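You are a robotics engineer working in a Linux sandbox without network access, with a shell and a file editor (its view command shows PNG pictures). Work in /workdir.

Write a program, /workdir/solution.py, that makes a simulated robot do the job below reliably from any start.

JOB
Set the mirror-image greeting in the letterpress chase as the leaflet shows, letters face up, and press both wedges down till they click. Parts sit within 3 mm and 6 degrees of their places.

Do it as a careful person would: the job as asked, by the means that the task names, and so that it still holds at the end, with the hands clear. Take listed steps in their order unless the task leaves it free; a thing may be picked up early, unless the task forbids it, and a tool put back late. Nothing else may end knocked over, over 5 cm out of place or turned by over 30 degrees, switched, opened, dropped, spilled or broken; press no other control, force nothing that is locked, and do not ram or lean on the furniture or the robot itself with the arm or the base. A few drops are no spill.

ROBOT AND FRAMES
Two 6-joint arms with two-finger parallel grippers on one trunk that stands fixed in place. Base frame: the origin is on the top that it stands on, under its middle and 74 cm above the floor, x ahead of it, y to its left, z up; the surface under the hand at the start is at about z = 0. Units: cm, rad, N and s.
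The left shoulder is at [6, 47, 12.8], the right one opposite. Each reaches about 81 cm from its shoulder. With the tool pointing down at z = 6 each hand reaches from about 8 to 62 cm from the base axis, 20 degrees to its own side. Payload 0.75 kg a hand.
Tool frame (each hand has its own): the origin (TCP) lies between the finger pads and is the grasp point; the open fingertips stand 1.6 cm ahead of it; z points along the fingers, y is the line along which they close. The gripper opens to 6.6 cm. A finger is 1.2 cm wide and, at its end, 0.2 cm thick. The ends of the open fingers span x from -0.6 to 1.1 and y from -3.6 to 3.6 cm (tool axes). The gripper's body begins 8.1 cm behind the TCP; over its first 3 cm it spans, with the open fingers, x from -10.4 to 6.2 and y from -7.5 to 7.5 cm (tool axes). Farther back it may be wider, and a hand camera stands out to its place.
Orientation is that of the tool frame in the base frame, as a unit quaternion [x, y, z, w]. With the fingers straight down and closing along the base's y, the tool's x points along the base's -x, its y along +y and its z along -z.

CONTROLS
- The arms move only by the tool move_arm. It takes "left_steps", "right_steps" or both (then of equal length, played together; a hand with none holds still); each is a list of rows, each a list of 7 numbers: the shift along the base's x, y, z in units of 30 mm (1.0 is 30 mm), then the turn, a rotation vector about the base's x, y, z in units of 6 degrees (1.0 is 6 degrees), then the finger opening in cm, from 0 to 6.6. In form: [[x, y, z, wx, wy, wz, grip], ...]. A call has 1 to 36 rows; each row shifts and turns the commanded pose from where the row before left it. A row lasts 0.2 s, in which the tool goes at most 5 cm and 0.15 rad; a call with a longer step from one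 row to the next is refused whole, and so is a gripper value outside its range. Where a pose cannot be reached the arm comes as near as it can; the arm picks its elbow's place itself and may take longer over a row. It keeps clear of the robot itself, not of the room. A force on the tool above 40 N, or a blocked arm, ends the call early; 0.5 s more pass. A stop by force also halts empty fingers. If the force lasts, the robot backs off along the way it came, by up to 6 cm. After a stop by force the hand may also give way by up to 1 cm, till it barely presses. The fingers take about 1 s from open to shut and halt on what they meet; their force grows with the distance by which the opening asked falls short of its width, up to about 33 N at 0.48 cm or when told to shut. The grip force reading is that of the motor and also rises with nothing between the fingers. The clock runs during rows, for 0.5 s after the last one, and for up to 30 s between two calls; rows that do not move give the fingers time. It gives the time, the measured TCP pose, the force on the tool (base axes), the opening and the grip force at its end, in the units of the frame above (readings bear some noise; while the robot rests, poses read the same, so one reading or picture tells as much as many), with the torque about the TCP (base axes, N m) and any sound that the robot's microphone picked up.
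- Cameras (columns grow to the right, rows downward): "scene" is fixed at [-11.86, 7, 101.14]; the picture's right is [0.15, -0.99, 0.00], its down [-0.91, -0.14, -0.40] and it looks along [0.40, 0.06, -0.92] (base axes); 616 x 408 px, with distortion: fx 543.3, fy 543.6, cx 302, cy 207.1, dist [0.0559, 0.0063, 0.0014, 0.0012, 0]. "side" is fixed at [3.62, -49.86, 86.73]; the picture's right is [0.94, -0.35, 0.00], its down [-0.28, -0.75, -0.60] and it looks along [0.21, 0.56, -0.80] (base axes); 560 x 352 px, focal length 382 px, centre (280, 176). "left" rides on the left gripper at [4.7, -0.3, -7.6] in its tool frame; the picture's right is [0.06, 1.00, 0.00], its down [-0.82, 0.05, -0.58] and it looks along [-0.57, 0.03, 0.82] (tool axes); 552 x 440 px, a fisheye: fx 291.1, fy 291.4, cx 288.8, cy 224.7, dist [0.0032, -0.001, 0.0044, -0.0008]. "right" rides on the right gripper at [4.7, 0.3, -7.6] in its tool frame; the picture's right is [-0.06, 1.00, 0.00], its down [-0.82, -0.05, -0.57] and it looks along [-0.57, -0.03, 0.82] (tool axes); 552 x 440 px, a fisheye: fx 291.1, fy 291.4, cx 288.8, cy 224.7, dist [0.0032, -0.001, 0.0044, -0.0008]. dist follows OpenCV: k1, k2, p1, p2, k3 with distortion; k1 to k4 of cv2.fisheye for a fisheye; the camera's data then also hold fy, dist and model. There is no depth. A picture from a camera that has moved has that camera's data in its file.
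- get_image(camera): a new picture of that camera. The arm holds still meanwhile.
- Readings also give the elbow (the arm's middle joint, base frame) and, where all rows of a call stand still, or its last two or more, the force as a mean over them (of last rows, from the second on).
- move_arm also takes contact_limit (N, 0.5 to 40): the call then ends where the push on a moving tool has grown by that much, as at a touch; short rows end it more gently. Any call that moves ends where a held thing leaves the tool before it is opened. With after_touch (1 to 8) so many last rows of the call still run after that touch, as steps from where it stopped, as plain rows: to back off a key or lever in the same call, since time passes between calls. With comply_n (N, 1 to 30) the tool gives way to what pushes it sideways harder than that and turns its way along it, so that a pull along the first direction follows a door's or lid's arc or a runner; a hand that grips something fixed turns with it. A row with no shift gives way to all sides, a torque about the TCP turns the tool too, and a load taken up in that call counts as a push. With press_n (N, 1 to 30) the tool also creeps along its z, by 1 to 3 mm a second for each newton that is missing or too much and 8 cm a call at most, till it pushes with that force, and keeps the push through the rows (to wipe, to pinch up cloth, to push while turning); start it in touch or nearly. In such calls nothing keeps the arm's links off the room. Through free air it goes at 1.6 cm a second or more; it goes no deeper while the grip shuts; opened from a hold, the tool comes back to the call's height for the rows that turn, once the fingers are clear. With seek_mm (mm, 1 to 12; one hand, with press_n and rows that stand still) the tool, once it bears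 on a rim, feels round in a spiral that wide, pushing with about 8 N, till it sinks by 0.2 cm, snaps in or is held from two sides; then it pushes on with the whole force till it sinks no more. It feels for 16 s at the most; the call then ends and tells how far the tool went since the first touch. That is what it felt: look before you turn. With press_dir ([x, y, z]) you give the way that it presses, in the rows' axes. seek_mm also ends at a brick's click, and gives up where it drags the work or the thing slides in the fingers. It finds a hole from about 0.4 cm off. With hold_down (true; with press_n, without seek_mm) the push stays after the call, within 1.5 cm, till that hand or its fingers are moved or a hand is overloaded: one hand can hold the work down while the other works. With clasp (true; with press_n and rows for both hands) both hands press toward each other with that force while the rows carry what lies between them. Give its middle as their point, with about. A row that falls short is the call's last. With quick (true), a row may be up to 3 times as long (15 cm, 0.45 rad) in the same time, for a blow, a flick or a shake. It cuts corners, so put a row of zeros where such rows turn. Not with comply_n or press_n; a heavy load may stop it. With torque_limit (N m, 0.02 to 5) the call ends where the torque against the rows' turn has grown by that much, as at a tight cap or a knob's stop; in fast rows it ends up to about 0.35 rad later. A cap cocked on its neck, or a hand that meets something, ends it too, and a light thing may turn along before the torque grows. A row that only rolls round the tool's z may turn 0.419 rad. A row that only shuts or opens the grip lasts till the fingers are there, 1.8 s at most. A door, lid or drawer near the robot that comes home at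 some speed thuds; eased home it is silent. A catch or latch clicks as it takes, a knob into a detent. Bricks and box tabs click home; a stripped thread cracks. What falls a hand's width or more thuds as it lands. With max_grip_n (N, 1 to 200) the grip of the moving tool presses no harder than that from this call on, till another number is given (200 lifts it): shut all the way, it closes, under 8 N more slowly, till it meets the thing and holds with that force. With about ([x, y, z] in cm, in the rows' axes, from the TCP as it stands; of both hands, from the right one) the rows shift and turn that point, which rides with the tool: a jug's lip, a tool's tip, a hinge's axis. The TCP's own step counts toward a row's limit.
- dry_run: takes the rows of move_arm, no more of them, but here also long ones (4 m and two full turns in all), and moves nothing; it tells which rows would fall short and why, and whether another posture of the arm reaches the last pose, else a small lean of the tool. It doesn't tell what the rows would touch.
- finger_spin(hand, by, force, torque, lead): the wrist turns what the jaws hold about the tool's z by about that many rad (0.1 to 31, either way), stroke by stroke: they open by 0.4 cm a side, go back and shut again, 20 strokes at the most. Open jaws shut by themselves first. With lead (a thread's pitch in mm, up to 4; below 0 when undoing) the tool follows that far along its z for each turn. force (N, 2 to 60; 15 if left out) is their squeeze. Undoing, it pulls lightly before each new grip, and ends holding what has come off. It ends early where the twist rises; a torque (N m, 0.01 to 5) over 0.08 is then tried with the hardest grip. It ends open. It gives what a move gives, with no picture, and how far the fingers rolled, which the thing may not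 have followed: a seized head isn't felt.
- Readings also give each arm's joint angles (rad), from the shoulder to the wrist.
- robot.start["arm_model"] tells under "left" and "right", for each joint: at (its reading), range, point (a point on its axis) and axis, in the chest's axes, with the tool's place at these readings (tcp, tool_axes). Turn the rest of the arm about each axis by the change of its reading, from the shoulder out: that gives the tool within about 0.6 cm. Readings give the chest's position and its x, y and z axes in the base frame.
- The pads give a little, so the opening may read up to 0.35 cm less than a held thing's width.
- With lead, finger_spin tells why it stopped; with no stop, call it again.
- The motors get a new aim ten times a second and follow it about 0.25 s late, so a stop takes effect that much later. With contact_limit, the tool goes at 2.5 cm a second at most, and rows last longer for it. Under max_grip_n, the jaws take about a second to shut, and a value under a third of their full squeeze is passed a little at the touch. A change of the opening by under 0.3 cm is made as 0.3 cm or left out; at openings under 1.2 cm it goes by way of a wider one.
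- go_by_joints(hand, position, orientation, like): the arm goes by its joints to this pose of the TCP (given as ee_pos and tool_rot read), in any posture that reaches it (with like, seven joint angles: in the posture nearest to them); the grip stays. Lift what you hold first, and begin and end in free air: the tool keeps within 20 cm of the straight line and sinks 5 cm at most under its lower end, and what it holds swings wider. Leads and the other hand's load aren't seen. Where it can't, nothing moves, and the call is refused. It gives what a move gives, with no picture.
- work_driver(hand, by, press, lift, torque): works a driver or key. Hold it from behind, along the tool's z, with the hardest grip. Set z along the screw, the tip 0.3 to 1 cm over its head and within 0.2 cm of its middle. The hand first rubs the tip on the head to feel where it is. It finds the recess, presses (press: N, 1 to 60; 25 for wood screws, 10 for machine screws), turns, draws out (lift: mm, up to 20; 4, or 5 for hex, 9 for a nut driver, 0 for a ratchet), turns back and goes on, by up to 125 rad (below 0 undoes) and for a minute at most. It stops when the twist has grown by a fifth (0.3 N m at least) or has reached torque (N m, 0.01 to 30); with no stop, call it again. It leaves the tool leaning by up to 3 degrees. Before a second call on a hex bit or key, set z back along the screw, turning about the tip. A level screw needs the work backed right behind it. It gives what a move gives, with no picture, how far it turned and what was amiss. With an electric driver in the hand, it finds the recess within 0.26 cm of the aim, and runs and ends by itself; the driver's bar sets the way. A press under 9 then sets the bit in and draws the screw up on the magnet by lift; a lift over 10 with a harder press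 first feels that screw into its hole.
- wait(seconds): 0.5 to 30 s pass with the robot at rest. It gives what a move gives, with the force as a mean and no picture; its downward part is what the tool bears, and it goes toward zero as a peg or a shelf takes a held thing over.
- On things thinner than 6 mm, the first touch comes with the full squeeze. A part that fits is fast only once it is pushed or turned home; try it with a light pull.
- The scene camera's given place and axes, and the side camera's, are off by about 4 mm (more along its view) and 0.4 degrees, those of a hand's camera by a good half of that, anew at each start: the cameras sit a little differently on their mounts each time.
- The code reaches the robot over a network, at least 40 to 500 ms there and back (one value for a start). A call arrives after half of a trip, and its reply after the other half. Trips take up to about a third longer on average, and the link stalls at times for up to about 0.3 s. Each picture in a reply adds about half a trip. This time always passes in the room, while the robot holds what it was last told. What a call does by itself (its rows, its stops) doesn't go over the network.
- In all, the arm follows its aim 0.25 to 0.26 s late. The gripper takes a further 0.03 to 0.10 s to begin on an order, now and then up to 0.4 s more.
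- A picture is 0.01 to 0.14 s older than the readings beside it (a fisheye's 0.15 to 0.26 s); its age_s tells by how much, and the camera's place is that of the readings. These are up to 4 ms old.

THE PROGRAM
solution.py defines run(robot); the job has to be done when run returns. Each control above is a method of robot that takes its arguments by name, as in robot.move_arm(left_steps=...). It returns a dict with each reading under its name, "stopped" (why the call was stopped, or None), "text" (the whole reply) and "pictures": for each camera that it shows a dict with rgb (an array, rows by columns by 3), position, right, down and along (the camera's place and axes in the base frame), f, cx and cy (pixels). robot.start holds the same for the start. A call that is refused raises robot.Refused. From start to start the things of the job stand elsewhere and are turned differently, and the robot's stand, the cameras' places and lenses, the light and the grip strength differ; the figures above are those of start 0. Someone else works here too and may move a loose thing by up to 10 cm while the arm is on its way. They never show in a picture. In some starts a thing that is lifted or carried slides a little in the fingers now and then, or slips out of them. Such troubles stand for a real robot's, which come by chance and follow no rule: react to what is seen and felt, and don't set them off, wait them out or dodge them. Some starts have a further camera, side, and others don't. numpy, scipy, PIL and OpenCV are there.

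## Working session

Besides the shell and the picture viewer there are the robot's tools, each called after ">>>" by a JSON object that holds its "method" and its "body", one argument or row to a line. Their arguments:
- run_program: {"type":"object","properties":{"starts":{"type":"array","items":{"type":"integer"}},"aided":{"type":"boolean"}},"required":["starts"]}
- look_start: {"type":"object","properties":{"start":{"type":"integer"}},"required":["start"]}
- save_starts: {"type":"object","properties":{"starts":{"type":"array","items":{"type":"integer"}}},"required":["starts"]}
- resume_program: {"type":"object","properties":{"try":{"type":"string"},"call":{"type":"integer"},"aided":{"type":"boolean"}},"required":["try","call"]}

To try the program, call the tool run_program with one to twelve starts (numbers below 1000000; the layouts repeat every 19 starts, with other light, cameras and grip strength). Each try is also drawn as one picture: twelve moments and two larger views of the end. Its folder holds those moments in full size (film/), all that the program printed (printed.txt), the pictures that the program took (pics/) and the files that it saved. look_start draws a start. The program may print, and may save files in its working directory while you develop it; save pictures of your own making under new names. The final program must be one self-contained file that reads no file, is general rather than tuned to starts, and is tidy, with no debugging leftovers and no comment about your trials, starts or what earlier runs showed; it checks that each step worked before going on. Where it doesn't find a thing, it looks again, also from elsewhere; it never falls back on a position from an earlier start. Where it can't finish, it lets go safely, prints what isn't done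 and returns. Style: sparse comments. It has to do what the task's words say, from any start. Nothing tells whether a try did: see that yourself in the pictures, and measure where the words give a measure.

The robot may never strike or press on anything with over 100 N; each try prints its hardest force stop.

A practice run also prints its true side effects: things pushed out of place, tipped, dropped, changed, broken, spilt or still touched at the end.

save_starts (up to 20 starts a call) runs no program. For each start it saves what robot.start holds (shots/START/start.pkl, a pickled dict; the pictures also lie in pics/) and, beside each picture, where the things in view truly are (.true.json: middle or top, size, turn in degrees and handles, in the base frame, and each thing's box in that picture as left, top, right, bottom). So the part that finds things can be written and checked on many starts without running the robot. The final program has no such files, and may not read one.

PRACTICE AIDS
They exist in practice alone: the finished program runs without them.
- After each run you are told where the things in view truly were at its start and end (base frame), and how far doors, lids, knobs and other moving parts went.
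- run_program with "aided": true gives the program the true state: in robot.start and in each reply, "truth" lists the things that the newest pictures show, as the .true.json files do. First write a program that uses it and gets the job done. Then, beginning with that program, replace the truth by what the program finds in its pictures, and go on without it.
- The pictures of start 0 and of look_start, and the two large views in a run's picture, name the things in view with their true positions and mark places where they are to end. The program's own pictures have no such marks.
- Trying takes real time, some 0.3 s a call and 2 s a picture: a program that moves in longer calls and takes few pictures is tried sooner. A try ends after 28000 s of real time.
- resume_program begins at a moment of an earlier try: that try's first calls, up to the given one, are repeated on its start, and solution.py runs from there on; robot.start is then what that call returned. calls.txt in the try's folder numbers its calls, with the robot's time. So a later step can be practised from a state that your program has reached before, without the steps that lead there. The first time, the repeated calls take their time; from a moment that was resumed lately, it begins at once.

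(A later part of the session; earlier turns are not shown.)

```bash
cd /workdir && sed -n 801,1330p solution.py | cut -c1-200
```

```text
    up = Z - T[2, 1] * T[:3, 1]
    return shifted(T, up / up[2] * max(height - tip_of(T)[2], 0))


def difference(a, b):
    return np.r_[a[:3, 3] - b[:3, 3], rotvec(a[:3, :3] @ b[:3, :3].T)]


def read_pose(reply, side):
    T = pose(reply[side + "_ee_pos"])
    T[:3, :3] = Rotation.from_quat(reply[side + "_tool_rot"]).as_matrix()
    return T


class Joints(Frame):
    """The tool where the readings put it once each joint's constant error is added."""

    def __init__(self, flt, parent, start, side):
        model = start["arm_model"][side]
        chest = from_axes(start["chest position"], np.transpose(start["chest axes"]))
        self.home = np.array(model["at"])[MOVING_JOINTS]
        self.pivots = apply(chest, model["point"])[MOVING_JOINTS]
        self.axes = unit(np.array(model["axis"]) @ chest[:3, :3].T)[MOVING_JOINTS]
        self.rest = chest @ from_axes(model["tcp"], np.transpose(model["tool_axes"]))
        self.error, self.q, self.reading = np.zeros(6), self.home, self.rest
        super().__init__(flt, parent, self.rest, JOINT_ERRORS)

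    def forward(self, q):
        T, screws = np.eye(4), []
        for pivot, axis, angle in zip(self.pivots, self.axes, q - self.home):
            screws.append(np.r_[np.cross(apply(T, pivot), T[:3, :3] @ axis), T[:3, :3] @ axis])
            turn = pose(w=axis * angle)
            turn[:3, 3] = pivot - turn[:3, :3] @ pivot
            T = T @ turn
        return T @ self.rest, np.array(screws).T

    def solve(self, goal, q, tilt=20, free=1.0):
        weight = np.array([1, 1, 1, tilt, tilt, 20])
        for _ in range(30):
            T, J = self.forward(q)
            miss = difference(goal, T) * weight
            if norm(miss) < 1e-3:
                break
            J[:3] += np.cross(J[3:].T, T[:3, 3]).T
            J *= weight[:, None] * free
            step = np.linalg.solve(J.T @ J + 0.3 * np.eye(6), J.T @ miss)
            q = q + step / max(1, np.abs(step).max() / 0.4)
        return q

    def nudge(self, step):
        self.error = self.error + step
        self.T = self.forward(self.q + self.error)[0] @ inv(self.forward(self.q)[0]) @ self.reading

    def own_twist(self):
        return self.forward(self.q + self.error)[1]


class Arm:
    def __init__(self, robot, flt, side):
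        self.robot, self.side = robot, side
        self.base = Frame(flt, sd=[0.4, 0.4, 0.4, 0.002, 0.002, 0.002])
        self.joints = Joints(flt, self.base, robot.start, side)
        self.tool = Frame(flt, self.joints, sd=PLAY)
        self.command = read_pose(robot.start, side)
        self.mount = inv(self.command) @ camera_pose(robot.start["pictures"][side])
        self.camera = Frame(flt, self.tool, self.mount, MOUNT_ERRORS)
        self.fingers = Fingers(flt, self.tool)
        self.shoulder, elbow, _, wrist = self.joints.pivots[1:5]
        self.links = norm(elbow - self.shoulder), norm(wrist - elbow), norm(self.joints.rest[:3, 3] - wrist)
        self.outward = np.sign(self.shoulder[1])
        self.grip, self.held, self.sag, self.clicks = OPEN, None, np.zeros(6), 0
        self.take(robot.start)

    def take(self, reply):
        self.reply, self.width = reply, reply[self.side + "_grip_width"]
        self.clicks += bool(re.search("heard:.*(snap|click)", reply.get("text", "")))
        self.locate(read_pose(reply, self.side), np.array(reply[self.side + "_joint angles"])[MOVING_JOINTS])

    def locate(self, reading, q):
        joints = self.joints
        q = joints.solve(reading, q)
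        keep = np.exp(-norm(q - joints.q) / 0.25)
        self.tool.loosen(PLAY * np.sqrt(1 - keep ** 2), keep)
        self.tool.T = pose(self.tool.T[:3, 3] * keep, rotvec(self.tool.T) * keep)
        joints.q, joints.reading = q, reading
        joints.nudge(0)

    @property
    def T(self):
        return self.tool.world()

    def wrist(self, T):
        return T[..., :3, 3] - self.links[2] * T[..., :3, 2] - self.shoulder

    def heading(self, T):
        wrist = self.wrist(T)
        return np.arctan2(wrist[..., 1], wrist[..., 0])

    def roll(self, T):
        return wrap(closing_yaw(T) - self.heading(T))

    def strain(self, T):
        """Cost of poses: stretched out, the elbow swung out beside the robot, the wrist rolled far or straight."""
        upper, fore, _ = self.links
        wrist, roll = self.wrist(T), np.abs(self.roll(T))
        flat, d = norm(wrist[..., :2]), norm(wrist)
        bend = np.arccos(np.clip((upper ** 2 + d ** 2 - fore ** 2) / (2 * upper * d), -1, 1))
        rise = (np.arctan2(wrist[..., 2], flat) + bend)[..., None]
        elbow = upper * (np.cos(rise) * unit(wrist * (X + Y)) + np.sin(rise) * Z)
        straight = (unit(wrist - elbow) * T[..., :3, 2]).sum(-1)
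        cost = 0.15 * np.maximum(d - 53, 0) ** 2 + 6 * np.maximum(elbow[..., 1] * self.outward - 1.2, 0) ** 2
        cost += 0.1 * roll + np.maximum(roll / DEG - 150, 0) ** 2 / 50 + 2000 * np.maximum(straight - 0.89, 0) ** 2
        return cost + 1e3 * ((d < 14) | (d > upper + fore - 1.5) | (roll > 167 * DEG))

    def angles_for(self, T):
        """The joint readings at which the tool is truly at T."""
        joints = self.joints
        q = joints.q.copy()
        q[0] -= self.outward * (self.heading(T) - self.heading(joints.reading))
        q[5] += self.outward * (self.roll(T) - self.roll(joints.reading))
        return joints.solve(inv(self.base.T) @ T @ inv(self.tool.T), q) - joints.error

    def path(self, a, b, count=None, pace=4.0):
        """Poses along the straight line from a to b, rolling the way that the wrist can."""
        yaws = [self.heading(T) + self.roll(T) for T in (a, b)]
        rests = [rot(-Z * yaw) @ T[:3, :3] for yaw, T in zip(yaws, (a, b))]
        tilt, turn, shift = rotvec(rests[1] @ rests[0].T), yaws[1] - yaws[0], b[:3, 3] - a[:3, 3]
        count = count or int(max(norm(shift) / pace, (abs(turn) + norm(tilt)) / 0.14)) + 1
        poses = np.array([pose(a[:3, 3] + shift * s, Z * (yaws[0] + turn * s)) @ pose(w=tilt * s)
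                          for s in np.linspace(0, 1, count + 1)])
        poses[:, :3, :3] = poses[:, :3, :3] @ rests[0]
        return poses

    def rows(self, poses):
        return [[*map(float, difference(b, a) / ROW_UNITS), self.grip] for a, b in zip(poses, poses[1:])]

    def can_reach(self, T):
        """Ask whether the tool could come down to T from over the middle of the table."""
        middle = shifted(T, np.array([30, 15 * self.outward, 12]) - tip_of(T))
        poses = raised(self.T, 12), middle, raised(T, 7), shifted(T, -0.3 * Z)
        goals = [self.command] + [self.joints.forward(self.angles_for(T))[0] for T in poses]
        rows = [row for a, b in zip(goals, goals[1:]) for row in self.rows(self.path(a, b, 3))]
        try:
            answer = self.robot.dry_run(**{self.side + "_steps": rows})["text"]
        except self.robot.Refused:
            return True
        return not re.search(rf"fall short: row [\d, ]*\b{len(rows)}\b", answer)

    def anchor(self):
        """Command the pose that is read, so that the steps from here on add up to known aims."""
        names = "_ee_pos", "_tool_rot", "_joint angles"
        position, orientation, like = ([float(x) for x in self.reply[self.side + name]] for name in names)
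        self.command = read_pose(self.reply, self.side)
        with contextlib.suppress(self.robot.Refused):
            self.take(self.robot.go_by_joints(hand=self.side, position=position, orientation=orientation, like=like))

    def send(self, aims, rest=1, **options):
        """Pass through the aims, each given as joint angles. True unless the move was cut short."""
        rows = []
        for q in aims:
            start, self.command = self.command, self.joints.forward(q)[0]
            rows += self.rows(self.path(start, self.command, pace=4.8))
        rows += [[0.0] * 6 + [self.grip]] * rest
        for i in range(0, len(rows), 36):
            self.take(self.robot.move_arm(**{self.side + "_steps": rows[i:i + 36]}, **options))
            done = not self.reply["stopped"] and "out of reach" not in self.reply["text"]
            if not done or "press_n" in options:
                self.anchor()
                break
        return done

    def go(self, T, grip=None, pace=3.5, touching=False, **options):
        """One straight move to T, allowing for the joints' sag and friction."""
        self.grip = self.grip if grip is None else float(np.clip(grip, 0, OPEN))
        joints = self.joints
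        start, goal = joints.q, self.angles_for(T)
        end = joints.forward(goal)[0]
        if abs(goal - start)[1] < 0.004 and abs(goal - start).max() < 0.03:
            end = joints.forward(joints.solve(end, start, 3, np.arange(6) != 1))[0]
        angles = [start]
        for step in self.path(joints.reading, end, pace=pace)[1:]:
            angles.append(joints.solve(step, angles[-1]))
        ways = np.clip(np.diff(angles, axis=0) / 1e-3, -1, 1)
        aims = angles + self.sag + JOINT_FRICTION * np.r_[ways[:1], ways]
        done = self.send(aims[int(len(aims) < 3):], **options)
        if done and not touching:
            lag, moved = aims[-1] - joints.q, joints.q - start
            sliding = (moved * ways[-1] > 1e-3) & (np.abs(ways[-1]) == 1)
            sag = np.where(sliding, lag - JOINT_FRICTION * ways[-1], lag + np.clip(self.sag - lag, -JOINT_FRICTION, JOINT_FRICTION))
            self.sag = self.sag + (sag - self.sag) * (0.9 if norm(moved) > 0.2 else 0.6)
        return done

    def miss(self, T):
        off = np.abs(difference(T @ TIP, self.T @ TIP))
        return max(norm(off[:2]), off[2] / 1.5, 5 * norm(off[3:]))

    def excess(self, T):
        return tip_of(self.T)[2] - tip_of(T)[2]

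    def settle(self, T, tolerance):
        """Repeat the move until the fingertips are within tolerance of where T puts them; false if kept from it."""
        sag = self.sag
        for blocked in (0.9, 0.5, 0.5):
            if self.miss(T) > tolerance and not (self.go(T, pace=1.3) and self.excess(T) < blocked):
                break
        else:
            if self.miss(T) < tolerance + 0.25:
                return True
        self.sag = sag
        self.relax()
        return False

    def relax(self):
        """Aim where the arm is, so that it no longer pushes."""
        self.send([self.joints.q + self.sag])

    def set_grip(self, width):
        self.grip = float(np.clip(width, 0, OPEN))
        self.send([], 1 + int(abs(width - self.width) / 1.6))


# ---------------------------------------------------------------- keeping track of things

WORKPLACE = (0, -42), (66, 54)
SURE_OF_LUGS = 600
IN_HAND = [0.2, 0.08, 0.2, 2 * DEG, 4 * DEG, 2 * DEG]


class World:
    """What is known of the chase, the parts and the arms, kept up to date from pictures."""

    def __init__(self, robot):
        self.robot, self.filter = robot, Filter()
        self.arms = [Arm(robot, self.filter, side) for side in ("left", "right")]
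        self.chase = Chase(self.filter)
        self.parts = {name: Part(self.filter, name) for name in (*GLYPHS, *BARS, *WEDGES)}
        self.spots, self.report, self.lug_votes = [], {}, 0.0

    def bodies(self):
        return [b for b in (self.chase, *self.parts.values()) if b.known]

    def in_chase(self):
        return [p for p in self.parts.values() if p.known and p.parent is self.chase]

    def picture(self, camera):
        return View(self.robot.get_image(camera=camera)["pictures"][camera])

    def find_fingers(self, arm, view):
        """The dark outline of the open fingers shows how the hand's camera sits."""
        view.T = arm.camera.world()
        arm.fingers.open_to(arm.width, True)
        e = view.edges([arm.fingers])
        outward = e["normal"] * np.where(e["a"] == FINGER, 2, -2)[:, None]
        shifts = grid(span(0.7, 0.05), span(0.7, 0.05), span(1.3, 0.1))
        uv = view.project(apply(arm.T, e["local"]) - (shifts @ view.T[:3, :3].T)[:, None])
        contrast = np.log((sample(view.light, uv + outward) + 0.04) / (sample(view.light, uv - outward) + 0.04))
        arm.camera.T = arm.camera.T @ pose(shifts[np.clip(contrast, 0.2, 0.9).sum(1).argmax()])
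        self.filter.P, self.report = fit(view, arm.camera, [arm.fingers], 0, reaches=(3, 2))

    def look(self, arm, *wanted):
        """Bring all that shows up to date, and search for the wanted bodies if they have moved. True if they show."""
        view = self.view = self.picture(arm.side)
        arm.locate(view.T @ inv(arm.mount), arm.joints.q)
        view.T = arm.camera.world()
        arm.fingers.open_to(arm.width, arm.held is None and arm.width > max(1, arm.grip - 0.2))
        for body in self.bodies():
            body.loosen(self.drift(body) * view.inside(view.project(body.world()[:3, 3]), -40))
        self.track(view, arm)
        for body in wanted:
            if body.known and self.report[body][1] < 0.7:
                self.recover(view, arm, body)
        for part in self.in_chase():
            if part not in wanted and self.seen(self.chase) and self.report[part][0] >= 20 and self.report[part][1] < 0.65:
                self.recover(view, arm, part)
            missing = self.seen(self.chase) and self.report[part][0] >= 20 and self.report[part][1] < 0.45
            part.missed = 0 if self.seen(part) else part.missed + missing
        if self.seen(self.chase) and self.lug_votes < SURE_OF_LUGS:
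            self.turn_chase(view, arm)
        self.detect(view, arm)
        return all(map(self.seen, wanted))

    def drift(self, body):
        if body.parent not in (None, self.chase):
            return np.array([0.04, 0.02, 0.04, 0.5 * DEG, 1 * DEG, 0.5 * DEG])
        return level(0.03, 0.1) if body is self.chase else level(0.03, 0.5)

    def track(self, view, arm):
        """Fit from where things are expected, and from where their colours suggest; leave out what fits ill."""
        bodies, saved = self.bodies() + [arm.fingers], self.filter.save()
        fits = []
        for guess in [0] + align(view, arm.camera, bodies):
            P, self.report = fit(view, arm.camera, bodies, guess)
            doubtful = [b for b in self.bodies() if self.doubt(b)]
            if doubtful:
                self.filter.restore(saved)
                P, self.report = fit(view, arm.camera, bodies, guess, doubtful)
            found = sum(count * share for count, share in self.report.values())
            fits.append((found * (0.95 if fits else 1), P, self.report, self.filter.save()))
            self.filter.restore(saved)
        _, self.filter.P, self.report, saved = max(fits, key=first)
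        self.filter.restore(saved)

    def seen(self, body):
        expected, share = self.report.get(body, (0, 0))
        return body.known and expected >= 10 and share >= 0.55

    def doubt(self, body):
        return self.report[body][0] >= 10 and not self.seen(body)

    def refit(self, view, arm, body, T, sd):
        """Fit one body afresh from the pose T, and keep that if more of its edges are found than before."""
        saved, before = self.filter.save(), (self.filter.P.copy(), self.report)
        count, share = self.report.get(body, (0, 0)) if body.known else (0, 0)
        body.reset(body.parent, inv(body.parent.world()) @ T if body.parent else T, sd)
        body.known = True
        bodies = self.bodies() + [arm.fingers]
        muted = [b for b in bodies if b is not body and b.parent is not body]
        self.filter.P, self.report = fit(view, arm.camera, bodies, 0, muted, (6, 4, 2))
        better = self.report[body][1] > share + 0.05 and np.prod(self.report[body]) > count * share
        if self.seen(body) and better and (body.parent is not self.chase or self.fits_in(body)):
            return True
        self.filter.restore(saved)
        self.filter.P, self.report = before
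        return False

    def fits_in(self, part):
        """A part in the chase has to show well, and cannot overlap its neighbours."""
        points = apply(part.world(), grid((-1, 0, 1), (-1, 0, 1), [0]) * (part.size / 2 - 0.25) + 0.7 * Z)
        others = [b for b in (self.chase, *self.in_chase()) if b is not part and self.seen(b)]
        return self.report[part][1] > 0.7 and all(b.clearance(points).min() > -0.15 for b in others)

    def recover(self, view, arm, body):
        """Search round a body that does not show well where it was thought to be."""
        T = body.world()
        depth = view.render([b for b in self.bodies() if body not in (b, b.parent)] + [arm.fingers])[0]
        if body is self.chase:
            searches, sd = [flat_steps(12, 1, span(40, 5) * DEG), flat_steps(1, 0.25, span(5, 1) * DEG)], level(0.5, 2)
        elif body is arm.held:
            pivot = inv(T) @ arm.T @ TIP
            slides = poses_of(grid(span(0.9, 0.15), [0], span(0.6, 0.15), [0], span(24, 4) * DEG, [0]))
            searches, sd = [pivot @ slides @ inv(pivot)], IN_HAND
        else:
            searches, sd = [flat_steps(1.2, 0.15, span(24, 4) * DEG)], level(0.3, 5)
        if self.refit(view, arm, body, T, sd) and self.report[body][1] > 0.7:
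            return
        for steps in searches:
            score, T = view.search(body, T, steps, depth)
        if score > 0.5:
            self.refit(view, arm, body, T, sd)

    def lose(self, part):
        part.reset(None, part.world(), 0)
        part.known, part.missed = False, 0
        self.spots.insert(0, part.T[:3, 3])

    def stand(self, part, parent, T):
        """Note that the part stands upright at T, in the chase or on the table."""
        T = inv(parent.T) @ T if parent else T
        height = BED + 0.12 * (part.name in WEDGES) if parent else 0
        part.reset(parent, pose((*T[:2, 3], height), Z * yaw_of(T)), level(0.15, 3))

    def turn_chase(self, view, arm):
        """The lugs tell which way round the chase lies."""
        chase, others = self.chase, self.bodies()[1:] + [arm.fingers]
        poses, shown = [chase.T, chase.T @ pose(w=Z * np.pi)], []
        for chase.T in poses:
            shown.append(view.render([chase] + others)[1])
        lugs = [(a == IRON) & (b == STEEL) for a, b in (shown, shown[::-1])]
        bed = (shown[0] == STEEL) & (shown[1] == STEEL)
        if bed.any():
            dark = (view.light < 0.62 * np.median(view.light[bed])) - 0.5
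            self.lug_votes += dark[lugs[0]].sum() - dark[lugs[1]].sum()
        chase.T, self.lug_votes = poses[int(self.lug_votes < 0)], abs(self.lug_votes)

    def detect(self, view, arm):
        """Name the patches that no known part explains, and note the rest as spots to look at."""
        depth, material = view.render(self.bodies() + [arm.fingers])
        for outline, mask, whole in view.blobs(material):
            spot = view.ground(outline.mean(0), 1.2)
            if norm(spot - view.eye) > 36:
                continue
            found = self.identify(view, outline, mask, depth) if whole else None
            if found:
                part, T = found
                self.refit(view, arm, part, T, level(1.5, 8))
            self.note(spot)

    def note(self, spot):
        if (spot[:2] > WORKPLACE[0]).all() and (spot[:2] < WORKPLACE[1]).all() and all(norm(spot - s) > 3 for s in self.spots):
            self.spots.append(spot)
        self.spots = [s for s in self.spots if not any(p.known and p.distance(s) < 1.3 for p in self.parts.values())]

    def identify(self, view, outline, mask, depth):
        loose = [p for p in self.parts.values() if not (p.fallen or p.known and (p.parent or self.seen(p)))]
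        orange = view.looks[ORANGE][mask].mean() > 0.6
        names = WEDGES if orange else ("first long bar", "short bar", "A")
        share, T, like = max(((*view.overlay(self.parts[n], outline, 0), self.parts[n]) for n in names), key=first)
        if share < 0.72:
            return None
        if like.material != WOOD:
            twins = [p for p in loose if (p.size == like.size).all() and share > 0.8]
            twins = [p for p in twins if not p.known or norm(p.T[:3, 3] - T[:3, 3]) < 12]
            return (min(twins, key=lambda p: p.known), T) if twins else None
        steps = flat_steps(0.2, 0.2, np.arange(0, 360, 10) * DEG)
        rough = sorted(((*view.search(self.parts[n], T, steps, depth), self.parts[n]) for n in GLYPHS), key=first)
        steps = flat_steps(0.16, 0.08, span(6, 3) * DEG)
        fine = sorted(((*view.search(p, T, steps, depth), p) for _, T, p in rough[-4:]), key=first)
        score, T, part = fine[-1]
        T = max((score, T), view.search(part, T @ pose(w=Z * np.pi), steps, depth), key=first)[1]
        return (part, T) if score > 0.6 and score > fine[-2][0] + 0.08 and part in loose else None


# ---------------------------------------------------------------- finding things and getting about

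ROOM = np.arange(-20.0, 90), np.arange(-80.0, 80)
HAND = np.array([[-10.4, 3, -8.1], [-10.4, -3, -8.1], [-12.5, 0, -12], [6.2, 3, -8.1], [6.2, -3, -8.1],
                 [2, 7.5, -8.1], [2, -7.5, -8.1], [-4, 7.5, -8.1], [-4, -7.5, -8.1], [0, 0, 1.6]])
BASE_RADIUS, POST_RADIUS = 9.5, 4.0
TRAVEL = 6.2


class Stuck(Exception):
    pass


class Scout(World):
    """Moves the hands about clear of the room, and looks for things."""

    def __init__(self, robot):
        super().__init__(robot)
        self.room = np.full([len(axis) for axis in ROOM], -20, np.float32)
        self.clutter, self.parked = np.zeros(self.room.shape, bool), set()

    def intrusion(self, points):
        """How far the points lie within what stands round the free part of the table."""
        return sample(self.room, points[..., 1::-1] - [ROOM[1][0], ROOM[0][0]])

    def cost(self, arm, T):
        hand = HAND @ np.swapaxes(T[..., :3, :3], -1, -2) + T[..., None, :3, 3]
        low = np.maximum(4.4 - hand[..., :-1, 2].min(-1), 0)
        return arm.strain(T) + 1.1 * np.maximum(self.intrusion(hand).max(-1) + 1.5, 0) ** 2 + 15 * low ** 2

    def make_way(self, arm):
        for other in self.arms:
            if other is not arm and other not in self.parked:
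                self.park(other)

    def travel(self, arm, goal, grip=None):
        self.make_way(arm)
        return self.fly(arm, goal, grip)

    def fly(self, arm, goal, grip):
        """Lift, then go to goal; round by a point in the open if the straight way is tight."""
        self.parked.discard(arm)
        height = min(TRAVEL, tip_of(goal)[2])
        if tip_of(arm.T)[2] < height - 0.8:
            arm.go(raised(arm.T, height), pace=2)
        start, direct = arm.T, arm.path(arm.T, goal, 8)
        bearable = self.cost(arm, direct[[0, -1]]).max() + 1.5
        ways = [(self.cost(arm, direct).max(), [goal])]
        if ways[0][0] > bearable:
            for T, (x, y) in itertools.product(direct[::2], grid([22, 30, 38], arm.outward * np.array([2, 14, 26]))):
                via = shifted(T, [x - T[0, 3], y - T[1, 3], 0])
                worst = self.cost(arm, np.r_[arm.path(start, via, 5), arm.path(via, goal, 5)]).max()
                ways.append((max(worst, bearable) + 0.01 * norm(via[:3, 3] - T[:3, 3]), [via, goal]))
        return all(arm.go(T, grip) for T in min(ways, key=first)[1])

    def park(self, arm):
        tip = (31, 40, 19) if arm.outward > 0 else (23, -33, 25)
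        self.fly(arm, tool_at(tip, -arm.outward * 20 * DEG), OPEN)
        self.parked.add(arm)

    def viewpoint(self, arm, point, height, roll=None):
        """The cost and the pose of a good view of a point."""
        back = unit((arm.shoulder - point) * [1, 1, 0])
        poses = np.array([tool_at([*(point + back * d)[:2], height], yaw, lean) for d in range(-8, 21, 4)
                          for yaw in np.arange(0, 360, 20) * DEG for lean in span(20, 20) * DEG])
        cameras = poses @ arm.mount
        ray = np.einsum("nji,nj->ni", cameras[:, :3, :3], point - cameras[:, :3, 3])
        aside = ray[:, :2] / np.maximum(ray[:, 2:], 1) - [0, -0.35]
        turn = arm.roll(poses) - (arm.roll(arm.T) if roll is None else roll)
        cost = self.cost(arm, poses) + norm(aside * [2.5, 7]) ** 2 + 0.15 * norm(ray)
        cost += np.abs(turn) * (0.3 if roll is None else 3) + 8 * (1 + poses[:, 2, 2])
        return cost.min(), poses[cost.argmin()]

    def inspect(self, point, *wanted, height=12, arm=None, roll=None):
        views = [(*self.viewpoint(a, point, height, roll), a) for a in ([arm] if arm else self.arms)]
        cost, T, arm = min(views, key=lambda v: v[0] + 4 * (v[2] in self.parked))
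        if cost > 60:
            return False
        self.travel(arm, T, None if arm.held else OPEN)
        return self.look(arm, *wanted)

    def round_views(self, point):
        """The hand and its poses for slanting pictures of a point from four sides."""
        routes = []
        for arm in self.arms:
            poses = np.array([tool_at((0, 0, 0), *a) for a in grid(np.arange(0, 360, 15), span(15, 15)) * DEG])
            cameras = poses @ arm.mount
            poses[:, :3, 3] += point - cameras[:, :3, 3] - 19 * cameras[:, :3, 2]
            poses, sights = raised(poses, TRAVEL + 2.5), cameras[:, :2, 2]
            cost = self.cost(arm, poses) + 25 * (norm(sights) - 0.7) ** 2
            chosen, total = [], 4 * (arm in self.parked)
            for _ in range(4):
                chosen.append(poses[cost.argmin()])
                total += cost.min()
                cost = cost + 40 * np.maximum(unit(sights) @ unit(sights[cost.argmin()]), 0) ** 2
            routes.append((total, arm, sorted(chosen, key=arm.roll)))
        return min(routes, key=first)[1:]

    def overview(self):
        """Clear the scene camera's view; note the chase, the loose things and what stands round them."""
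        for arm in self.arms:
            self.park(arm)
        view = self.picture("scene")
        depth = np.full(view.light.shape, 1e3, np.float32)
        score, T = view.search(self.chase, pose((32, 3, 0)), flat_steps(28, 1.3, np.arange(0, 180, 10) * DEG), depth)
        score, T = view.search(self.chase, T, flat_steps(1.2, 0.3, span(9, 1.5) * DEG), depth)
        if not self.chase.known or self.chase.distance(T[:3, 3]) > -4:
            self.chase.reset(None, T, level(1.2, 2.5))
            self.chase.known, self.lug_votes = True, 0.0
        for view in (view, View(self.robot.start["pictures"]["scene"])):
            self.map_room(view)
            for outline, _, _ in view.blobs(view.render([self.chase])[1]):
                self.note(view.ground(outline.mean(0), 1.2))

    def map_room(self, view):
        """Large patches that are neither table nor robot are things to keep clear of."""
        cells = grid(*ROOM, [0]).reshape(*self.room.shape, 3)
        uv = view.project(cells)
```

```bash
cd /workdir && sed -n 1331,1881p solution.py | cut -c1-200
```

```text
        vivid = np.hypot(view.warmth - 0.2, 2 * view.hue) > 0.33
        odd = sample(np.maximum(view.looks[STEEL], vivid), uv) > 0.5
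        self.clutter |= odd & view.inside(uv) & (cells[..., 0] > 8)
        self.clutter &= np.min([body.distance(cells) for body in self.bodies()], axis=0) > 2
        patches = ndimage.binary_opening(self.clutter, disc(2))
        large = ndimage.binary_opening(ndimage.binary_closing(patches, disc(2)), disc(4))
        fringe = ndimage.binary_opening(ndimage.binary_closing(self.clutter, disc(1)), disc(2))
        large = ndimage.binary_dilation(large, disc(1), iterations=12, mask=fringe | large)
        bases = np.min([norm((cells - arm.shoulder)[..., :2]) for arm in self.arms], axis=0) < BASE_RADIUS
        blocked = large | ndimage.binary_closing(large, disc(4)) | bases | (norm(cells) < POST_RADIUS)
        self.room = np.float32(ndimage.distance_transform_edt(blocked) - ndimage.distance_transform_edt(~blocked))

    def calibrate(self, arm):
        for height, roll in ((17, 0), (14, 80), (12, -60)):
            self.inspect(self.chase.T[:3, 3], self.chase, height=height, arm=arm, roll=roll * DEG * arm.outward)
        self.map_room(self.picture("scene"))

    def find(self, parts):
        """Look at the unexplained spots, then all over the table, until the parts are known. True if they are."""
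        sweep = [p for p in grid(np.arange(16, 56, 16), np.arange(-24, 46, 16), [1.2]) if self.intrusion(p) < 0]
        for height, roll, further in ((11, None, []), (16, None, sweep), (8, 1.5, []), (13, -1, sweep)):
            visited = []
            while not all(p.known for p in parts):
                active = min(self.arms, key=lambda a: a in self.parked)
                spots = [s for s in self.spots + further if self.intrusion(s) < 2 and all(norm(s - v) > 2 for v in visited)]
                if not spots or len(visited) > 30:
                    break
                visited.append(min(spots, key=lambda s: norm(s - tip_of(active.T)) + 100 * (s[1] * active.outward < -6)))
                self.inspect(visited[-1], height=height, roll=roll)
            else:
                return True
            # What is missing may have been taken for something like it.
            missing = {p.material for p in parts if not p.known}
            for part in self.parts.values():
                if further and part.known and part.parent is None and part.material in missing:
                    self.lose(part)
            self.overview()
        return False

    def find_fallen(self, part):
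        """The part's pose, any way up, and whether it lies flat: sought where it was, then at the nearest spots."""
        visited = [np.array([*part.T[:2, 3], 1.5])]
        for _ in range(8):
            spot = visited[-1]
            sightings = Sightings(part, lambda p: (norm(p - spot) < 15) & (self.intrusion(p) < 1))
            arm, poses = self.round_views(spot)
            for T in poses:
                self.travel(arm, T, OPEN)
                self.look(arm)
                sightings.add(self.view, self.bodies() + [arm.fingers])
            T, flat = sightings.best(self.chase)
            if T is None:
                self.overview()
            elif norm(T[:3, 3] - spot) < 5:
                return T @ inv(part.middle), flat
            spots = self.spots if T is None else [T[:3, 3]]
            spots = [s for s in spots if self.intrusion(s) < 1 and norm(s - visited).min() > 4 * (T is None)]
            if not spots:
                break
            visited.append(min(spots, key=lambda s: norm(s - visited[0])))
        raise Stuck("could not find the " + part.name)


# ---------------------------------------------------------------- the job

LEANS, WIDE_LEANS = span(24, 8) * DEG, span(42, 7) * DEG
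MAX_LEAN, MAX_WIDE_LEAN = 31 * DEG, 44 * DEG
GRIP_DEPTH = 0.7
PUSH_GAP = 0.65
WAYS = {"along": -X, "up": Y}


def layout():
    """Each part's pose in the chase, in the leaflet's order, packed into the corner where the first line begins."""
    places, (left, y) = {}, (-INNER[0], INNER[1])
    for line, bar in zip(LINES, BARS):
        x = left
        for name in line:
            width = GLYPHS[name][0]
            places[name] = pose((x + width / 2, y - BLOCK_DEPTH / 2, BED))
            x += width
        y -= BLOCK_DEPTH + BAR_SIDE
        places[bar] = pose((left + BARS[bar] / 2, y + BAR_SIDE / 2, BED))
    x = left + BARS["first long bar"] + BAR_SIDE
    places["short bar"] = pose((x - BAR_SIDE / 2, INNER[1] - BARS["short bar"] / 2, BED), Z * np.pi / 2)
    places["long wedge"] = pose(((LUGS[0][1][0] + LUGS[1][0][0]) / 2, (y - INNER[1]) / 2, BED))
    places["short wedge"] = pose(((x + INNER[0]) / 2, (LUGS[2][1][1] + LUGS[3][0][1]) / 2, BED), Z * np.pi / 2)
    return places


PLACES = layout()


def homes(part):
    return np.array([PLACES[part.name] @ pose(w=Z * a) for a in np.arange(0, 6, part.period)])


def offset(part, T):
    """Shift and turn of a pose in the chase from the part's place."""
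    return min((difference(T, home) for home in homes(part)), key=lambda d: norm(d[3:]))


def lag(part, way):
    """How far a part in the chase has yet to go in one way."""
    off = offset(part, part.T)
    return 1.2 * abs(off[5]) - off[:3] @ WAYS[way]


def grips(part, any_way):
    """Tool poses in the part's frame: closing across its y, and if allowed its x, off its middle or askew."""
    short = part.size[0] < 5
    turns = range(4) if any_way and short else (0, 2)
    spots = span(part.size[0] / 2 - 1.4, 1.5) if any_way and not short else [0]
    tilts = span(18, 18) * DEG if any_way and not short else [0]
    return np.array([pose((x, 0, part.size[2] - GRIP_DEPTH), X * tilt) @ tool_at((0, 0, 0), k * np.pi / 2, lean)
                     for x in spots for tilt in tilts for k in turns for lean in LEANS])


def tumbled_grips(part):
    """Tool poses in the part's frame that take it round its middle from above, however it lies."""
    spots = grid(span(part.size[0] / 2 - 1.4, 1.5) if part.name in BARS else [0], [0], [0])
    tools = np.array([tool_at(Z * up, 0, lean) for up in (-0.15, part.size.min() / 2 - GRIP_DEPTH) for lean in WIDE_LEANS])
    options = np.concatenate([part.middle @ pose(spot) @ turn @ tools for spot in spots for turn in QUARTER_TURNS])
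    return options[(gripped_width(part, options) < 5.6) & (lean_of(part.world() @ options) < MAX_WIDE_LEAN)]


def gripped_width(part, grip):
    return part.size[np.abs(grip[..., :3, 1]).argmax(-1)]


def heights(part, T):
    return apply(T, part.corners)[:, 2]


def lean_of(T):
    return np.arccos(np.clip(-T[..., 2, 2], -1, 1))


class Job(Scout):
    def __init__(self, robot):
        super().__init__(robot)
        self.order = [self.parts[name] for name in PLACES]
        self.clicked, self.failed, self.tries = set(), [], collections.Counter()

    def run(self):
        for arm in self.arms:
            self.find_fingers(arm, View(self.robot.start["pictures"][arm.side]))
            arm.anchor()
        self.overview()
        for arm in self.arms[::-1]:
            self.calibrate(arm)
        if not self.find(self.order):
            raise Stuck("could not find: " + ", ".join(part.name for part in self.order if not part.known))
        self.map_room(self.picture("scene"))
        self.finish()

    def finish(self):
        for _ in range(100):
            fallen = [part for part in self.order if part.fallen]
            doubtful = [part for part in self.in_chase() if part.missed >= 3]
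            todo = [part for part in self.order if not self.in_form(part)]
            loose = [self.parts[name] for name in WEDGES if name not in self.clicked]
            if fallen:
                self.retrieve(fallen[0])
            elif doubtful:
                self.confirm(doubtful[0])
            elif todo:
                self.set(todo[0])
            elif not loose:
                return self.inspect(self.chase.T[:3, 3], self.chase)
            elif not self.pack(0.2 if self.tries[self.parts["short bar"], "up"] else -1):
                self.press(loose[0])
        raise Stuck("too many steps went wrong")

    def in_form(self, part):
        """True if pushing is all that the part needs."""
        if part not in self.in_chase():
            return False
        off = np.abs(offset(part, part.T))
        return off[:2].max() < (0.5 if part.name in WEDGES else 1.9) and off[2] < 0.4 and norm(off[3:]) < 14 * DEG

    def undone(self):
        def sits(part):
            return self.in_form(part) and norm(offset(part, part.T)[:2]) < 0.4 and abs(offset(part, part.T)[5]) < 6 * DEG

        return ([f"the {name} is not in its place" for name in PLACES if not sits(self.parts[name])]
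                + [f"the {name} has not clicked" for name in WEDGES if name not in self.clicked])

    def leave(self):
        """Let go of what is held and take both hands out of the way."""
        for arm in sorted(self.arms, key=lambda a: a in self.parked):
            with contextlib.suppress(Stuck, self.robot.Refused):
                if self.holds(arm):
                    self.abandon(arm)
            with contextlib.suppress(self.robot.Refused):
                if self.holds(arm):
                    arm.go(shifted(arm.T, -Z * arm.held.world()[2, 3]), contact_limit=10)
                    arm.set_grip(OPEN)
                self.park(arm)

    def set(self, part):
        """One step towards the part's place: pack the form, take out what is jammed or too early, or put the part in."""
        part.fallen = not self.find([part])
        slack = 0.15 if part.name in WEDGES else 0.25 if part.name in list(BARS)[1:] else 0.45
        if part.fallen or self.pack(slack):
            return
        placed = [p for p in self.order if p in self.in_chase() and p is not part]
        jammed = [p for p in placed if p.name not in WEDGES and max(lag(p, way) for way in WAYS) > slack + 0.35]
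        early = [p for p in placed if self.order.index(p) > self.order.index(part)]
        if not jammed + early:
            self.move(part, True)
            if part in self.in_chase() and not self.seen(part):
                self.confirm(part)
        elif self.clicked:
            raise Stuck("the form is locked with a part out of place")
        elif not self.tries["check"]:
            self.tries["check"] += 1
            self.confirm((jammed + [part])[0])
        else:
            self.move(placed[-1], False)

    def retrieve(self, part):
        """One step towards having a fallen part upright on the table or the bed."""
        self.lose(part)
        T, flat = self.find_fallen(part)
        part.known = True
        upright = abs(T[2, 0]) < 0.5 if part.name in BARS else T[2, 2] > 0.5
        if flat and upright and self.tries[part, "lost"] < 3:
            T = T @ part.middle
            self.stand(part, self.chase if self.chase.distance(T[:3, 3]) < 0 else None, T)
            part.fallen = False
        else:
            part.reset(None, T, np.repeat([0.15, 3 * DEG], 3))
            self.move(part, False)

    def confirm(self, part):
        wanted = (self.chase, part) if part.parent is self.chase else (part,)
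        for height, roll in ((9, None), (8, 1.5), (12, -1)):
            self.inspect(part.world()[:3, 3], *wanted, height=height, roll=roll)
            if self.seen(part):
                return
        self.tries[part, "lost"] += 1
        part.fallen = self.tries[part, "lost"] > 1
        self.lose(part)

    # ---- choosing how

    def grip_costs(self, arm, T, options):
        """Cost of holding a part at each of the poses T in each of the ways."""
        tools = T[..., None, :, :] @ options
        cost = np.maximum(self.cost(arm, tools), self.cost(arm, raised(tools, TRAVEL))) + 6 * lean_of(options) ** 2
        for other, tool in self.failed:
            near = (norm(tip_of(tools) - tip_of(tool)) < 2) & (norm(norm(tools[..., :3, :3] - tool[:3, :3])) < 0.3)
            cost += 15 * near * (other is arm)
        return cost

    def crowding(self, part, options, spread=2.0):
        tools = part.world() @ options @ TIP
        reach = gripped_width(part, options)[:, None] / 2
        fingers = np.array([tools[:, :3, 3] + s * (reach + out + 0.42 * up) * tools[:, :3, 1] + side * tools[:, :3, 0]
                            - up * tools[:, :3, 2] for s, out, up, side in grid((1, -1), (0.2, spread / 2), (0, 1), (-0.6, 0.6))])
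        gap = np.min([b.clearance(fingers) for b in self.bodies() if b is not part] + [fingers[..., 2]], axis=(0, 1))
        return 40 * np.clip(0.1 - gap, 0, 1)

    def free_poses(self, part):
        points = grid(np.arange(15, 50, 3), np.arange(-24, 28, 3), [0])
        room = np.min([b.distance(points) for b in self.bodies() if b is not part]
                      + [norm(points - s) - 2 for s in self.spots] + [-self.intrusion(points) - 2], axis=0)
        points = points[room > min(part.size[:2].max() / 2 + 2.8, room.max() - 0.5)]
        return np.array([pose(p, Z * a) for p in points for a in np.arange(0, 360, 30) * DEG])

    def plans(self, part, inward):
        """Ways to take the part to its place, or else to a spot on the table from where that is easier."""
        straight, any_way, places = grips(part, False), grips(part, True), homes(part)
        plans, into = [], {}
        for arm in self.arms:
            into[arm] = self.grip_costs(arm, self.chase.T @ places, straight)
            total = into[arm] + self.grip_costs(arm, part.world(), straight) + self.crowding(part, straight)
            plans += [(c + (arm in self.parked), arm, straight[j], self.chase, places[i])
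                      for (i, j), c in np.ndenumerate(total) if inward]
        if min(map(first, plans), default=np.inf) > 8:
            stops = self.free_poses(part)
            onward = np.min([(self.grip_costs(a, stops, straight) + into[a].min(0)).min(1) for a in self.arms], 0)
            awkward = self.crowding(part, any_way) + 7 + 0.7 * np.abs(tip_of(any_way)[:, 0]) + 14 * np.abs(any_way[:, 2, 1])
            for arm in self.arms:
                taking = self.grip_costs(arm, part.world(), any_way) + awkward
                for j in taking.argsort()[:16]:
                    total = taking[j] + self.grip_costs(arm, stops, any_way[j:j + 1])[:, 0] + onward
                    plans.append((total.min(), arm, any_way[j], None, stops[total.argmin()]))
        return sorted(plans, key=first)

    def turning_plans(self, part):
        """Ways to take a fallen part to a spot on the table and tip it there as far towards upright as may be."""
        options, stops = tumbled_grips(part), self.free_poses(part)
        tools, ends = part.world() @ options, np.array([tool_at(Z, 0, lean) for lean in WIDE_LEANS])
        up = (ends[:, None] @ inv(options))[..., 2, :3]
        foot, off = np.abs(up).argmax(-1), tip_of(tools) - (part.world() @ part.middle)[:3, 3]
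        landing = 40 * (1 - np.abs(up).max(-1)) + 3 * part.size[foot]
        landing -= 16 * (foot == 2) * np.sign(up[..., 2]) * (part.name not in BARS)
        awkward = self.crowding(part, options, 1.4) + 0.7 * norm(off) + 4 * off[:, 2] + 14 * np.abs(tools[:, 2, 1])
        plans = []
        for arm in self.arms:
            putting = self.grip_costs(arm, stops, ends)
            total = self.grip_costs(arm, np.eye(4), tools) + awkward + putting.min(0)[:, None] + landing
            i, j = np.unravel_index(total.argmin(), total.shape)
            goal = stops[putting[:, i].argmin()] @ ends[i] @ inv(options[j])
            plans.append((total[i, j], arm, options[j], None, shifted(goal, Z * (0.25 - heights(part, goal).min()))))
        return sorted(plans, key=first)

    def move(self, part, inward):
        for _ in range(25):
            cost, arm, grip, parent, goal = (self.turning_plans(part) if part.fallen else self.plans(part, inward))[0]
            ends = part.world() @ grip, (parent.T @ goal if parent else goal) @ grip
            self.make_way(arm)
            beyond = [end for end in ends if not arm.can_reach(end)]
            if not beyond:
                break
            self.failed += [(arm, end) for end in beyond]
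        if beyond or cost > 1e3:
            raise Stuck("cannot reach the " + part.name)
        if self.pick(arm, part, grip):
            self.tries.clear()
            done = self.insert(arm, part, goal) if parent else self.put_down(arm, part, goal)
            if not done and self.holds(arm):
                self.failed.append((arm, ends[1]))
                self.abandon(arm)

    # ---- handling

    def pick(self, arm, part, grip):
        width, planned = gripped_width(part, grip), part.world()
        spread = min((2.0, 1.4, 0.9), key=lambda s: self.crowding(part, grip[None], s)[0])
        top = heights(part, planned).max()
        reached = self.travel(arm, drawn_back(planned @ grip, max(TRAVEL, top + 3)), width + spread)
        for height, tolerance in ((top + 1, spread / 6), (0, 0.15)):
            if not (self.look(arm, part) or part.fallen):
                self.confirm(part)
                return False
            change = difference(part.world(), planned)
            if norm(change[:3]) > 2 or norm(change[3:]) > 0.25:
                return False
            if not (reached and arm.settle(drawn_back(part.world() @ grip, height), tolerance)):
                self.failed.append((arm, planned @ grip))
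                return False
        arm.set_grip(0)
        if abs(arm.width + 0.125 - width) > (0.9 if part.fallen else 0.325):
            self.failed.append((arm, planned @ grip))
            arm.set_grip(width + spread)
            return False
        held = inv(arm.T) @ part.world()
        across = np.abs(held[1, :3]).argmax()
        held[:3, :3] = rot(np.cross(held[:3, across], Y) * np.sign(held[1, across])) @ held[:3, :3]
        held[1, 3] -= (held @ part.middle)[1, 3]
        part.reset(arm.tool, held, IN_HAND)
        arm.held = part
        arm.go(raised(arm.T, max(TRAVEL, top + 3)), pace=1.5)
        return self.holds(arm) and (self.look(arm, part) or True)

    def holds(self, arm):
        """False once the part has slipped out."""
        part = arm.held
        if part and arm.width < part.size.min() - 0.5:
            arm.held, part.fallen = None, True
            self.lose(part)
        return arm.held is not None

    def carrier(self, arm, goal):
        """The tool pose that puts the held part at goal, or, if that has swivelled far, at a slant there."""
        tool = goal @ inv(arm.held.T)
        upright = unit(np.cross(Z, tool[:3, 2])) * max(lean_of(tool) - (MAX_WIDE_LEAN if arm.held.fallen else MAX_LEAN), 0)
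        return pose(tip_of(tool), upright) @ shifted(tool, -tip_of(tool))

    def bring(self, arm, goal, tolerance):
        return self.holds(arm) and arm.settle(self.carrier(arm, goal), tolerance) and self.holds(arm)

    def release(self, arm, parent, spread):
        part, T = arm.held, arm.held.world()
        arm.relax()
        arm.set_grip(arm.width + spread)
        arm.held, part.known = None, not part.fallen
        self.stand(part, parent, T)
        arm.go(raised(arm.T, TRAVEL), pace=1.2)
        self.look(arm, part)
        return True

    def put_down(self, arm, part, goal):
        if not (self.travel(arm, raised(self.carrier(arm, goal), TRAVEL)) and self.holds(arm)):
            return False
        self.look(arm, part)
        return self.bring(arm, shifted(goal, Z), 0.4) and self.bring(arm, goal, 0.15) and self.release(arm, None, 2)

    def abandon(self, arm):
        """Put the held part down wherever there is room."""
        part = arm.held
        stops = self.free_poses(part)
        costs = self.grip_costs(arm, np.array([self.carrier(arm, T) for T in stops]), np.eye(4)[None])[:, 0]
        for i in costs.argsort()[::7][:5]:
            if not self.holds(arm) or self.put_down(arm, part, stops[i]):
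                return
        raise Stuck("could not put down the " + part.name)

    def insert(self, arm, part, home):
        """Lower the part a little way off its place, and slide it up against what is there already."""
        def at(x, y, z):
            return self.chase.T @ shifted(home, (x, y, z))

        def off():
            return offset(part, inv(self.chase.T) @ part.world())

        for _ in range(4):
            aside, snug, lift = self.approach(part)
            goal, hover = at(*aside, 0), 2.1 if part.name in WEDGES else 2.7
            tolerance = 0.2 if part.name in GLYPHS else 0.15 if part.name in BARS else 0.1
            if not (self.travel(arm, raised(self.carrier(arm, goal), TRAVEL)) and self.holds(arm)):
                return False
            if not self.look(arm, self.chase, part) or norm((at(*aside, 0) - goal)[:3, 3]) > 2:
                continue
            if lean_of(goal @ inv(part.T)) > MAX_LEAN:
                return False
            if not (self.bring(arm, at(*aside, hover), 0.35) and self.look(arm, part)):
                continue
            aside, snug, lift = self.approach(part)
            if not self.bring(arm, at(*aside, hover), tolerance):
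                continue
            if part.name in WEDGES:
                for x, y in ((0, 0), (0, -0.3), (0, 0.3), (0.3, 0), (-0.3, 0), (0, 0)):
                    if self.holds(arm) and off()[2] > lift + 0.25:
                        arm.go(self.carrier(arm, at(x, y, lift - 0.15)), pace=1, touching=True)
            elif self.bring(arm, at(*aside, lift), 0.2):
                for _ in range(2):
                    if self.holds(arm) and np.abs(off()[:2] - snug).max() > 0.2:
                        arm.go(self.carrier(arm, at(*snug, lift)), pace=1.2, touching=True)
            self.jostle(part)
            if self.holds(arm):
                self.look(arm, part)
                if heights(part, inv(self.chase.T) @ part.world())[::2].max() < LUG_TOP + 0.1:
                    return self.release(arm, self.chase, 0.7 if part.name in BARS else 1.3)
        return False

    def approach(self, part):
        """Where, from its place, the held part goes down, where it slides to, and how far above the bed."""
        x, y = (np.clip(max([0] + [lag(p, way) for p in self.in_chase() if self.in_form(p)]), 0, 0.45) for way in WAYS)
        tips = apply(inv(part.T), BLADE[:2])[:, 2].min()
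        lift = max((RIM if part.name in LINES[0] else BED + BAR_SIDE) + 0.45 - BED - tips, 0.15)
        if part.name in GLYPHS:
            return (0.42 + x, -0.4 - y), (-0.08, 0.06), min(lift, 0.75)
        if part.name in WEDGES:
            return (0, 0), (0, 0), 0.5
        if part.name == "short bar":
            return (1.0 + min(x, 0.18), -0.45), (1.0 + min(x, 0.18), 0.08), 0.15
        return (0.45, -1.0 - min(y, 0.18)), (-0.08, -1.0 - min(y, 0.18)), 0.15

    def jostle(self, part):
        """Allow for what a push in the chase may shift."""
        self.chase.loosen(level(0.1, 0.5))
        for other in self.in_chase():
            other.loosen(level(0.15, 0.7) if other.name in BARS else level(0.07, 1))
        if part.parent is not self.chase:
            part.loosen(np.array(IN_HAND) / 2)

    def pusher(self, tip, yaws):
        """The hand and the pose for putting the shut fingertips at a point."""
        options = np.array([tool_at(tip, yaw, lean) for yaw in yaws for lean in LEANS])
        costs = [self.grip_costs(arm, np.eye(4), options) + (arm in self.parked) for arm in self.arms]
        i, j = np.unravel_index(np.argmin(costs), np.shape(costs))
        return self.arms[i], options[j]

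    def behind(self, part, T, way, gap):
        """The point for the fingertips, a gap behind the part at the pose T in the chase."""
        half = np.abs(PLACES[part.name][:3, :3] @ part.size) @ np.abs(WAYS[way]) / 2
        return apply(self.chase.T, [*(T[:3, 3] - WAYS[way] * (half + gap))[:2], BED + part.size[2] - 0.7])

    def can_shove(self, part, way):
        blade = [a * (0.12 + 0.42 * up) * WAYS[way] + b * np.cross(Z, WAYS[way]) + (up - 0.1) * Z
                 for a, b, up in grid((1, -1), (0.65, 0, -0.65), (0, 0.35, 0.7))]
        points = self.behind(part, part.T, way, PUSH_GAP) + blade @ self.chase.T[:3, :3].T
        clear = all(body.clearance(points).min() > 0 for body in self.bodies() if body is not part)
        return clear and self.in_form(part) and part.name not in WEDGES and self.tries[part, way] < 3

    def pack(self, slack):
        """Push home the part that lags most and can be got at. False if none lags by more than slack."""
        lags = [(lag(part, way), part, way) for part in self.in_chase() for way in WAYS if self.can_shove(part, way)]
        most, part, way = max(lags, default=(0, None, None), key=first)
        if most > slack:
            self.tries[part, way] += 1
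            self.shove(part, way)
        return most > slack

    def shove(self, part, way):
        """Push the part along an axis of the chase with the flat of the shut fingers until it is home."""
        def at(T, gap):
            return shifted(tool, self.behind(part, T, way, gap) - tip_of(tool))

        direction = WAYS[way]
        yaw = yaw_of(self.chase.T) + np.arctan2(-direction[0], direction[1])
        arm, tool = self.pusher(self.behind(part, part.T, way, PUSH_GAP), (yaw, yaw + np.pi))
        self.travel(arm, raised(tool, TRAVEL - 1), 0)
        if not self.look(arm, self.chase) or norm(tip_of(at(part.T, PUSH_GAP)) - tip_of(tool)) > 2:
            return self.confirm(part)
        if not (arm.settle(raised(at(part.T, PUSH_GAP), 3.7), 0.2) and arm.settle(at(part.T, PUSH_GAP), 0.15)):
            self.failed.append((arm, tool))
            return self.confirm(part)
        home = shifted(part.T, direction * (direction @ (PLACES[part.name] - part.T)[:3, 3]))
        for _ in range(3):
            arm.go(at(home, 0.12), pace=0.5, touching=True)
            short = direction @ self.chase.T[:3, :3].T @ (self.behind(part, home, way, 0.3) - tip_of(arm.T))
            if short < -0.05:
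                break
        part.reset(self.chase, shifted(home, -direction * max(short, 0)), level(0.15, 1.5))
        self.jostle(part)
        arm.go(at(home, 0.6), pace=1.2, touching=True)
        arm.go(raised(at(home, 0.6), TRAVEL), pace=1.5)
        arm.set_grip(OPEN)
        if not self.look(arm, part):
            self.confirm(part)

    def press(self, part):
        def top():
            return apply(part.world(), Z * part.size[2])

        self.tries[part, "press"] += 1
        if self.tries[part, "press"] > 4:
            raise Stuck(f"the {part.name} does not go down")
        arm, tool = self.pusher(top(), yaw_of(part.world()) + np.arange(4) * np.pi / 2)
        self.travel(arm, raised(tool, TRAVEL), 0)
        clicks = arm.clicks
        # The soft arm bears straight down when it is aimed a little towards its shoulder.
        down = unit(0.35 * unit((arm.shoulder - top()) * [1, 1, 0]) - Z)
        if self.look(arm, self.chase) and arm.settle(shifted(tool, top() - tip_of(tool) - down * 0.6), 0.2):
            for force, rows in ((16, 14), (30, 24)):
                if arm.clicks == clicks:
                    arm.send([], rows, press_n=force, press_dir=down.tolist())
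        arm.go(raised(arm.T, TRAVEL), pace=1.2)
        if arm.clicks > clicks:
            self.clicked.add(part.name)
            part.T = shifted(part.T, Z * (BED - part.T[2, 3]))
        else:
            self.failed.append((arm, tool))
            self.confirm(part)


def run(robot):
    job = Job(robot)
    try:
        job.run()
    except (Stuck, robot.Refused) as why:
        print("Stopped:", why)
    finally:
        job.leave()
    undone = job.undone()
    print("Not done: " + "; ".join(undone) if undone else "Done: the form is set and both wedges have clicked.")
```

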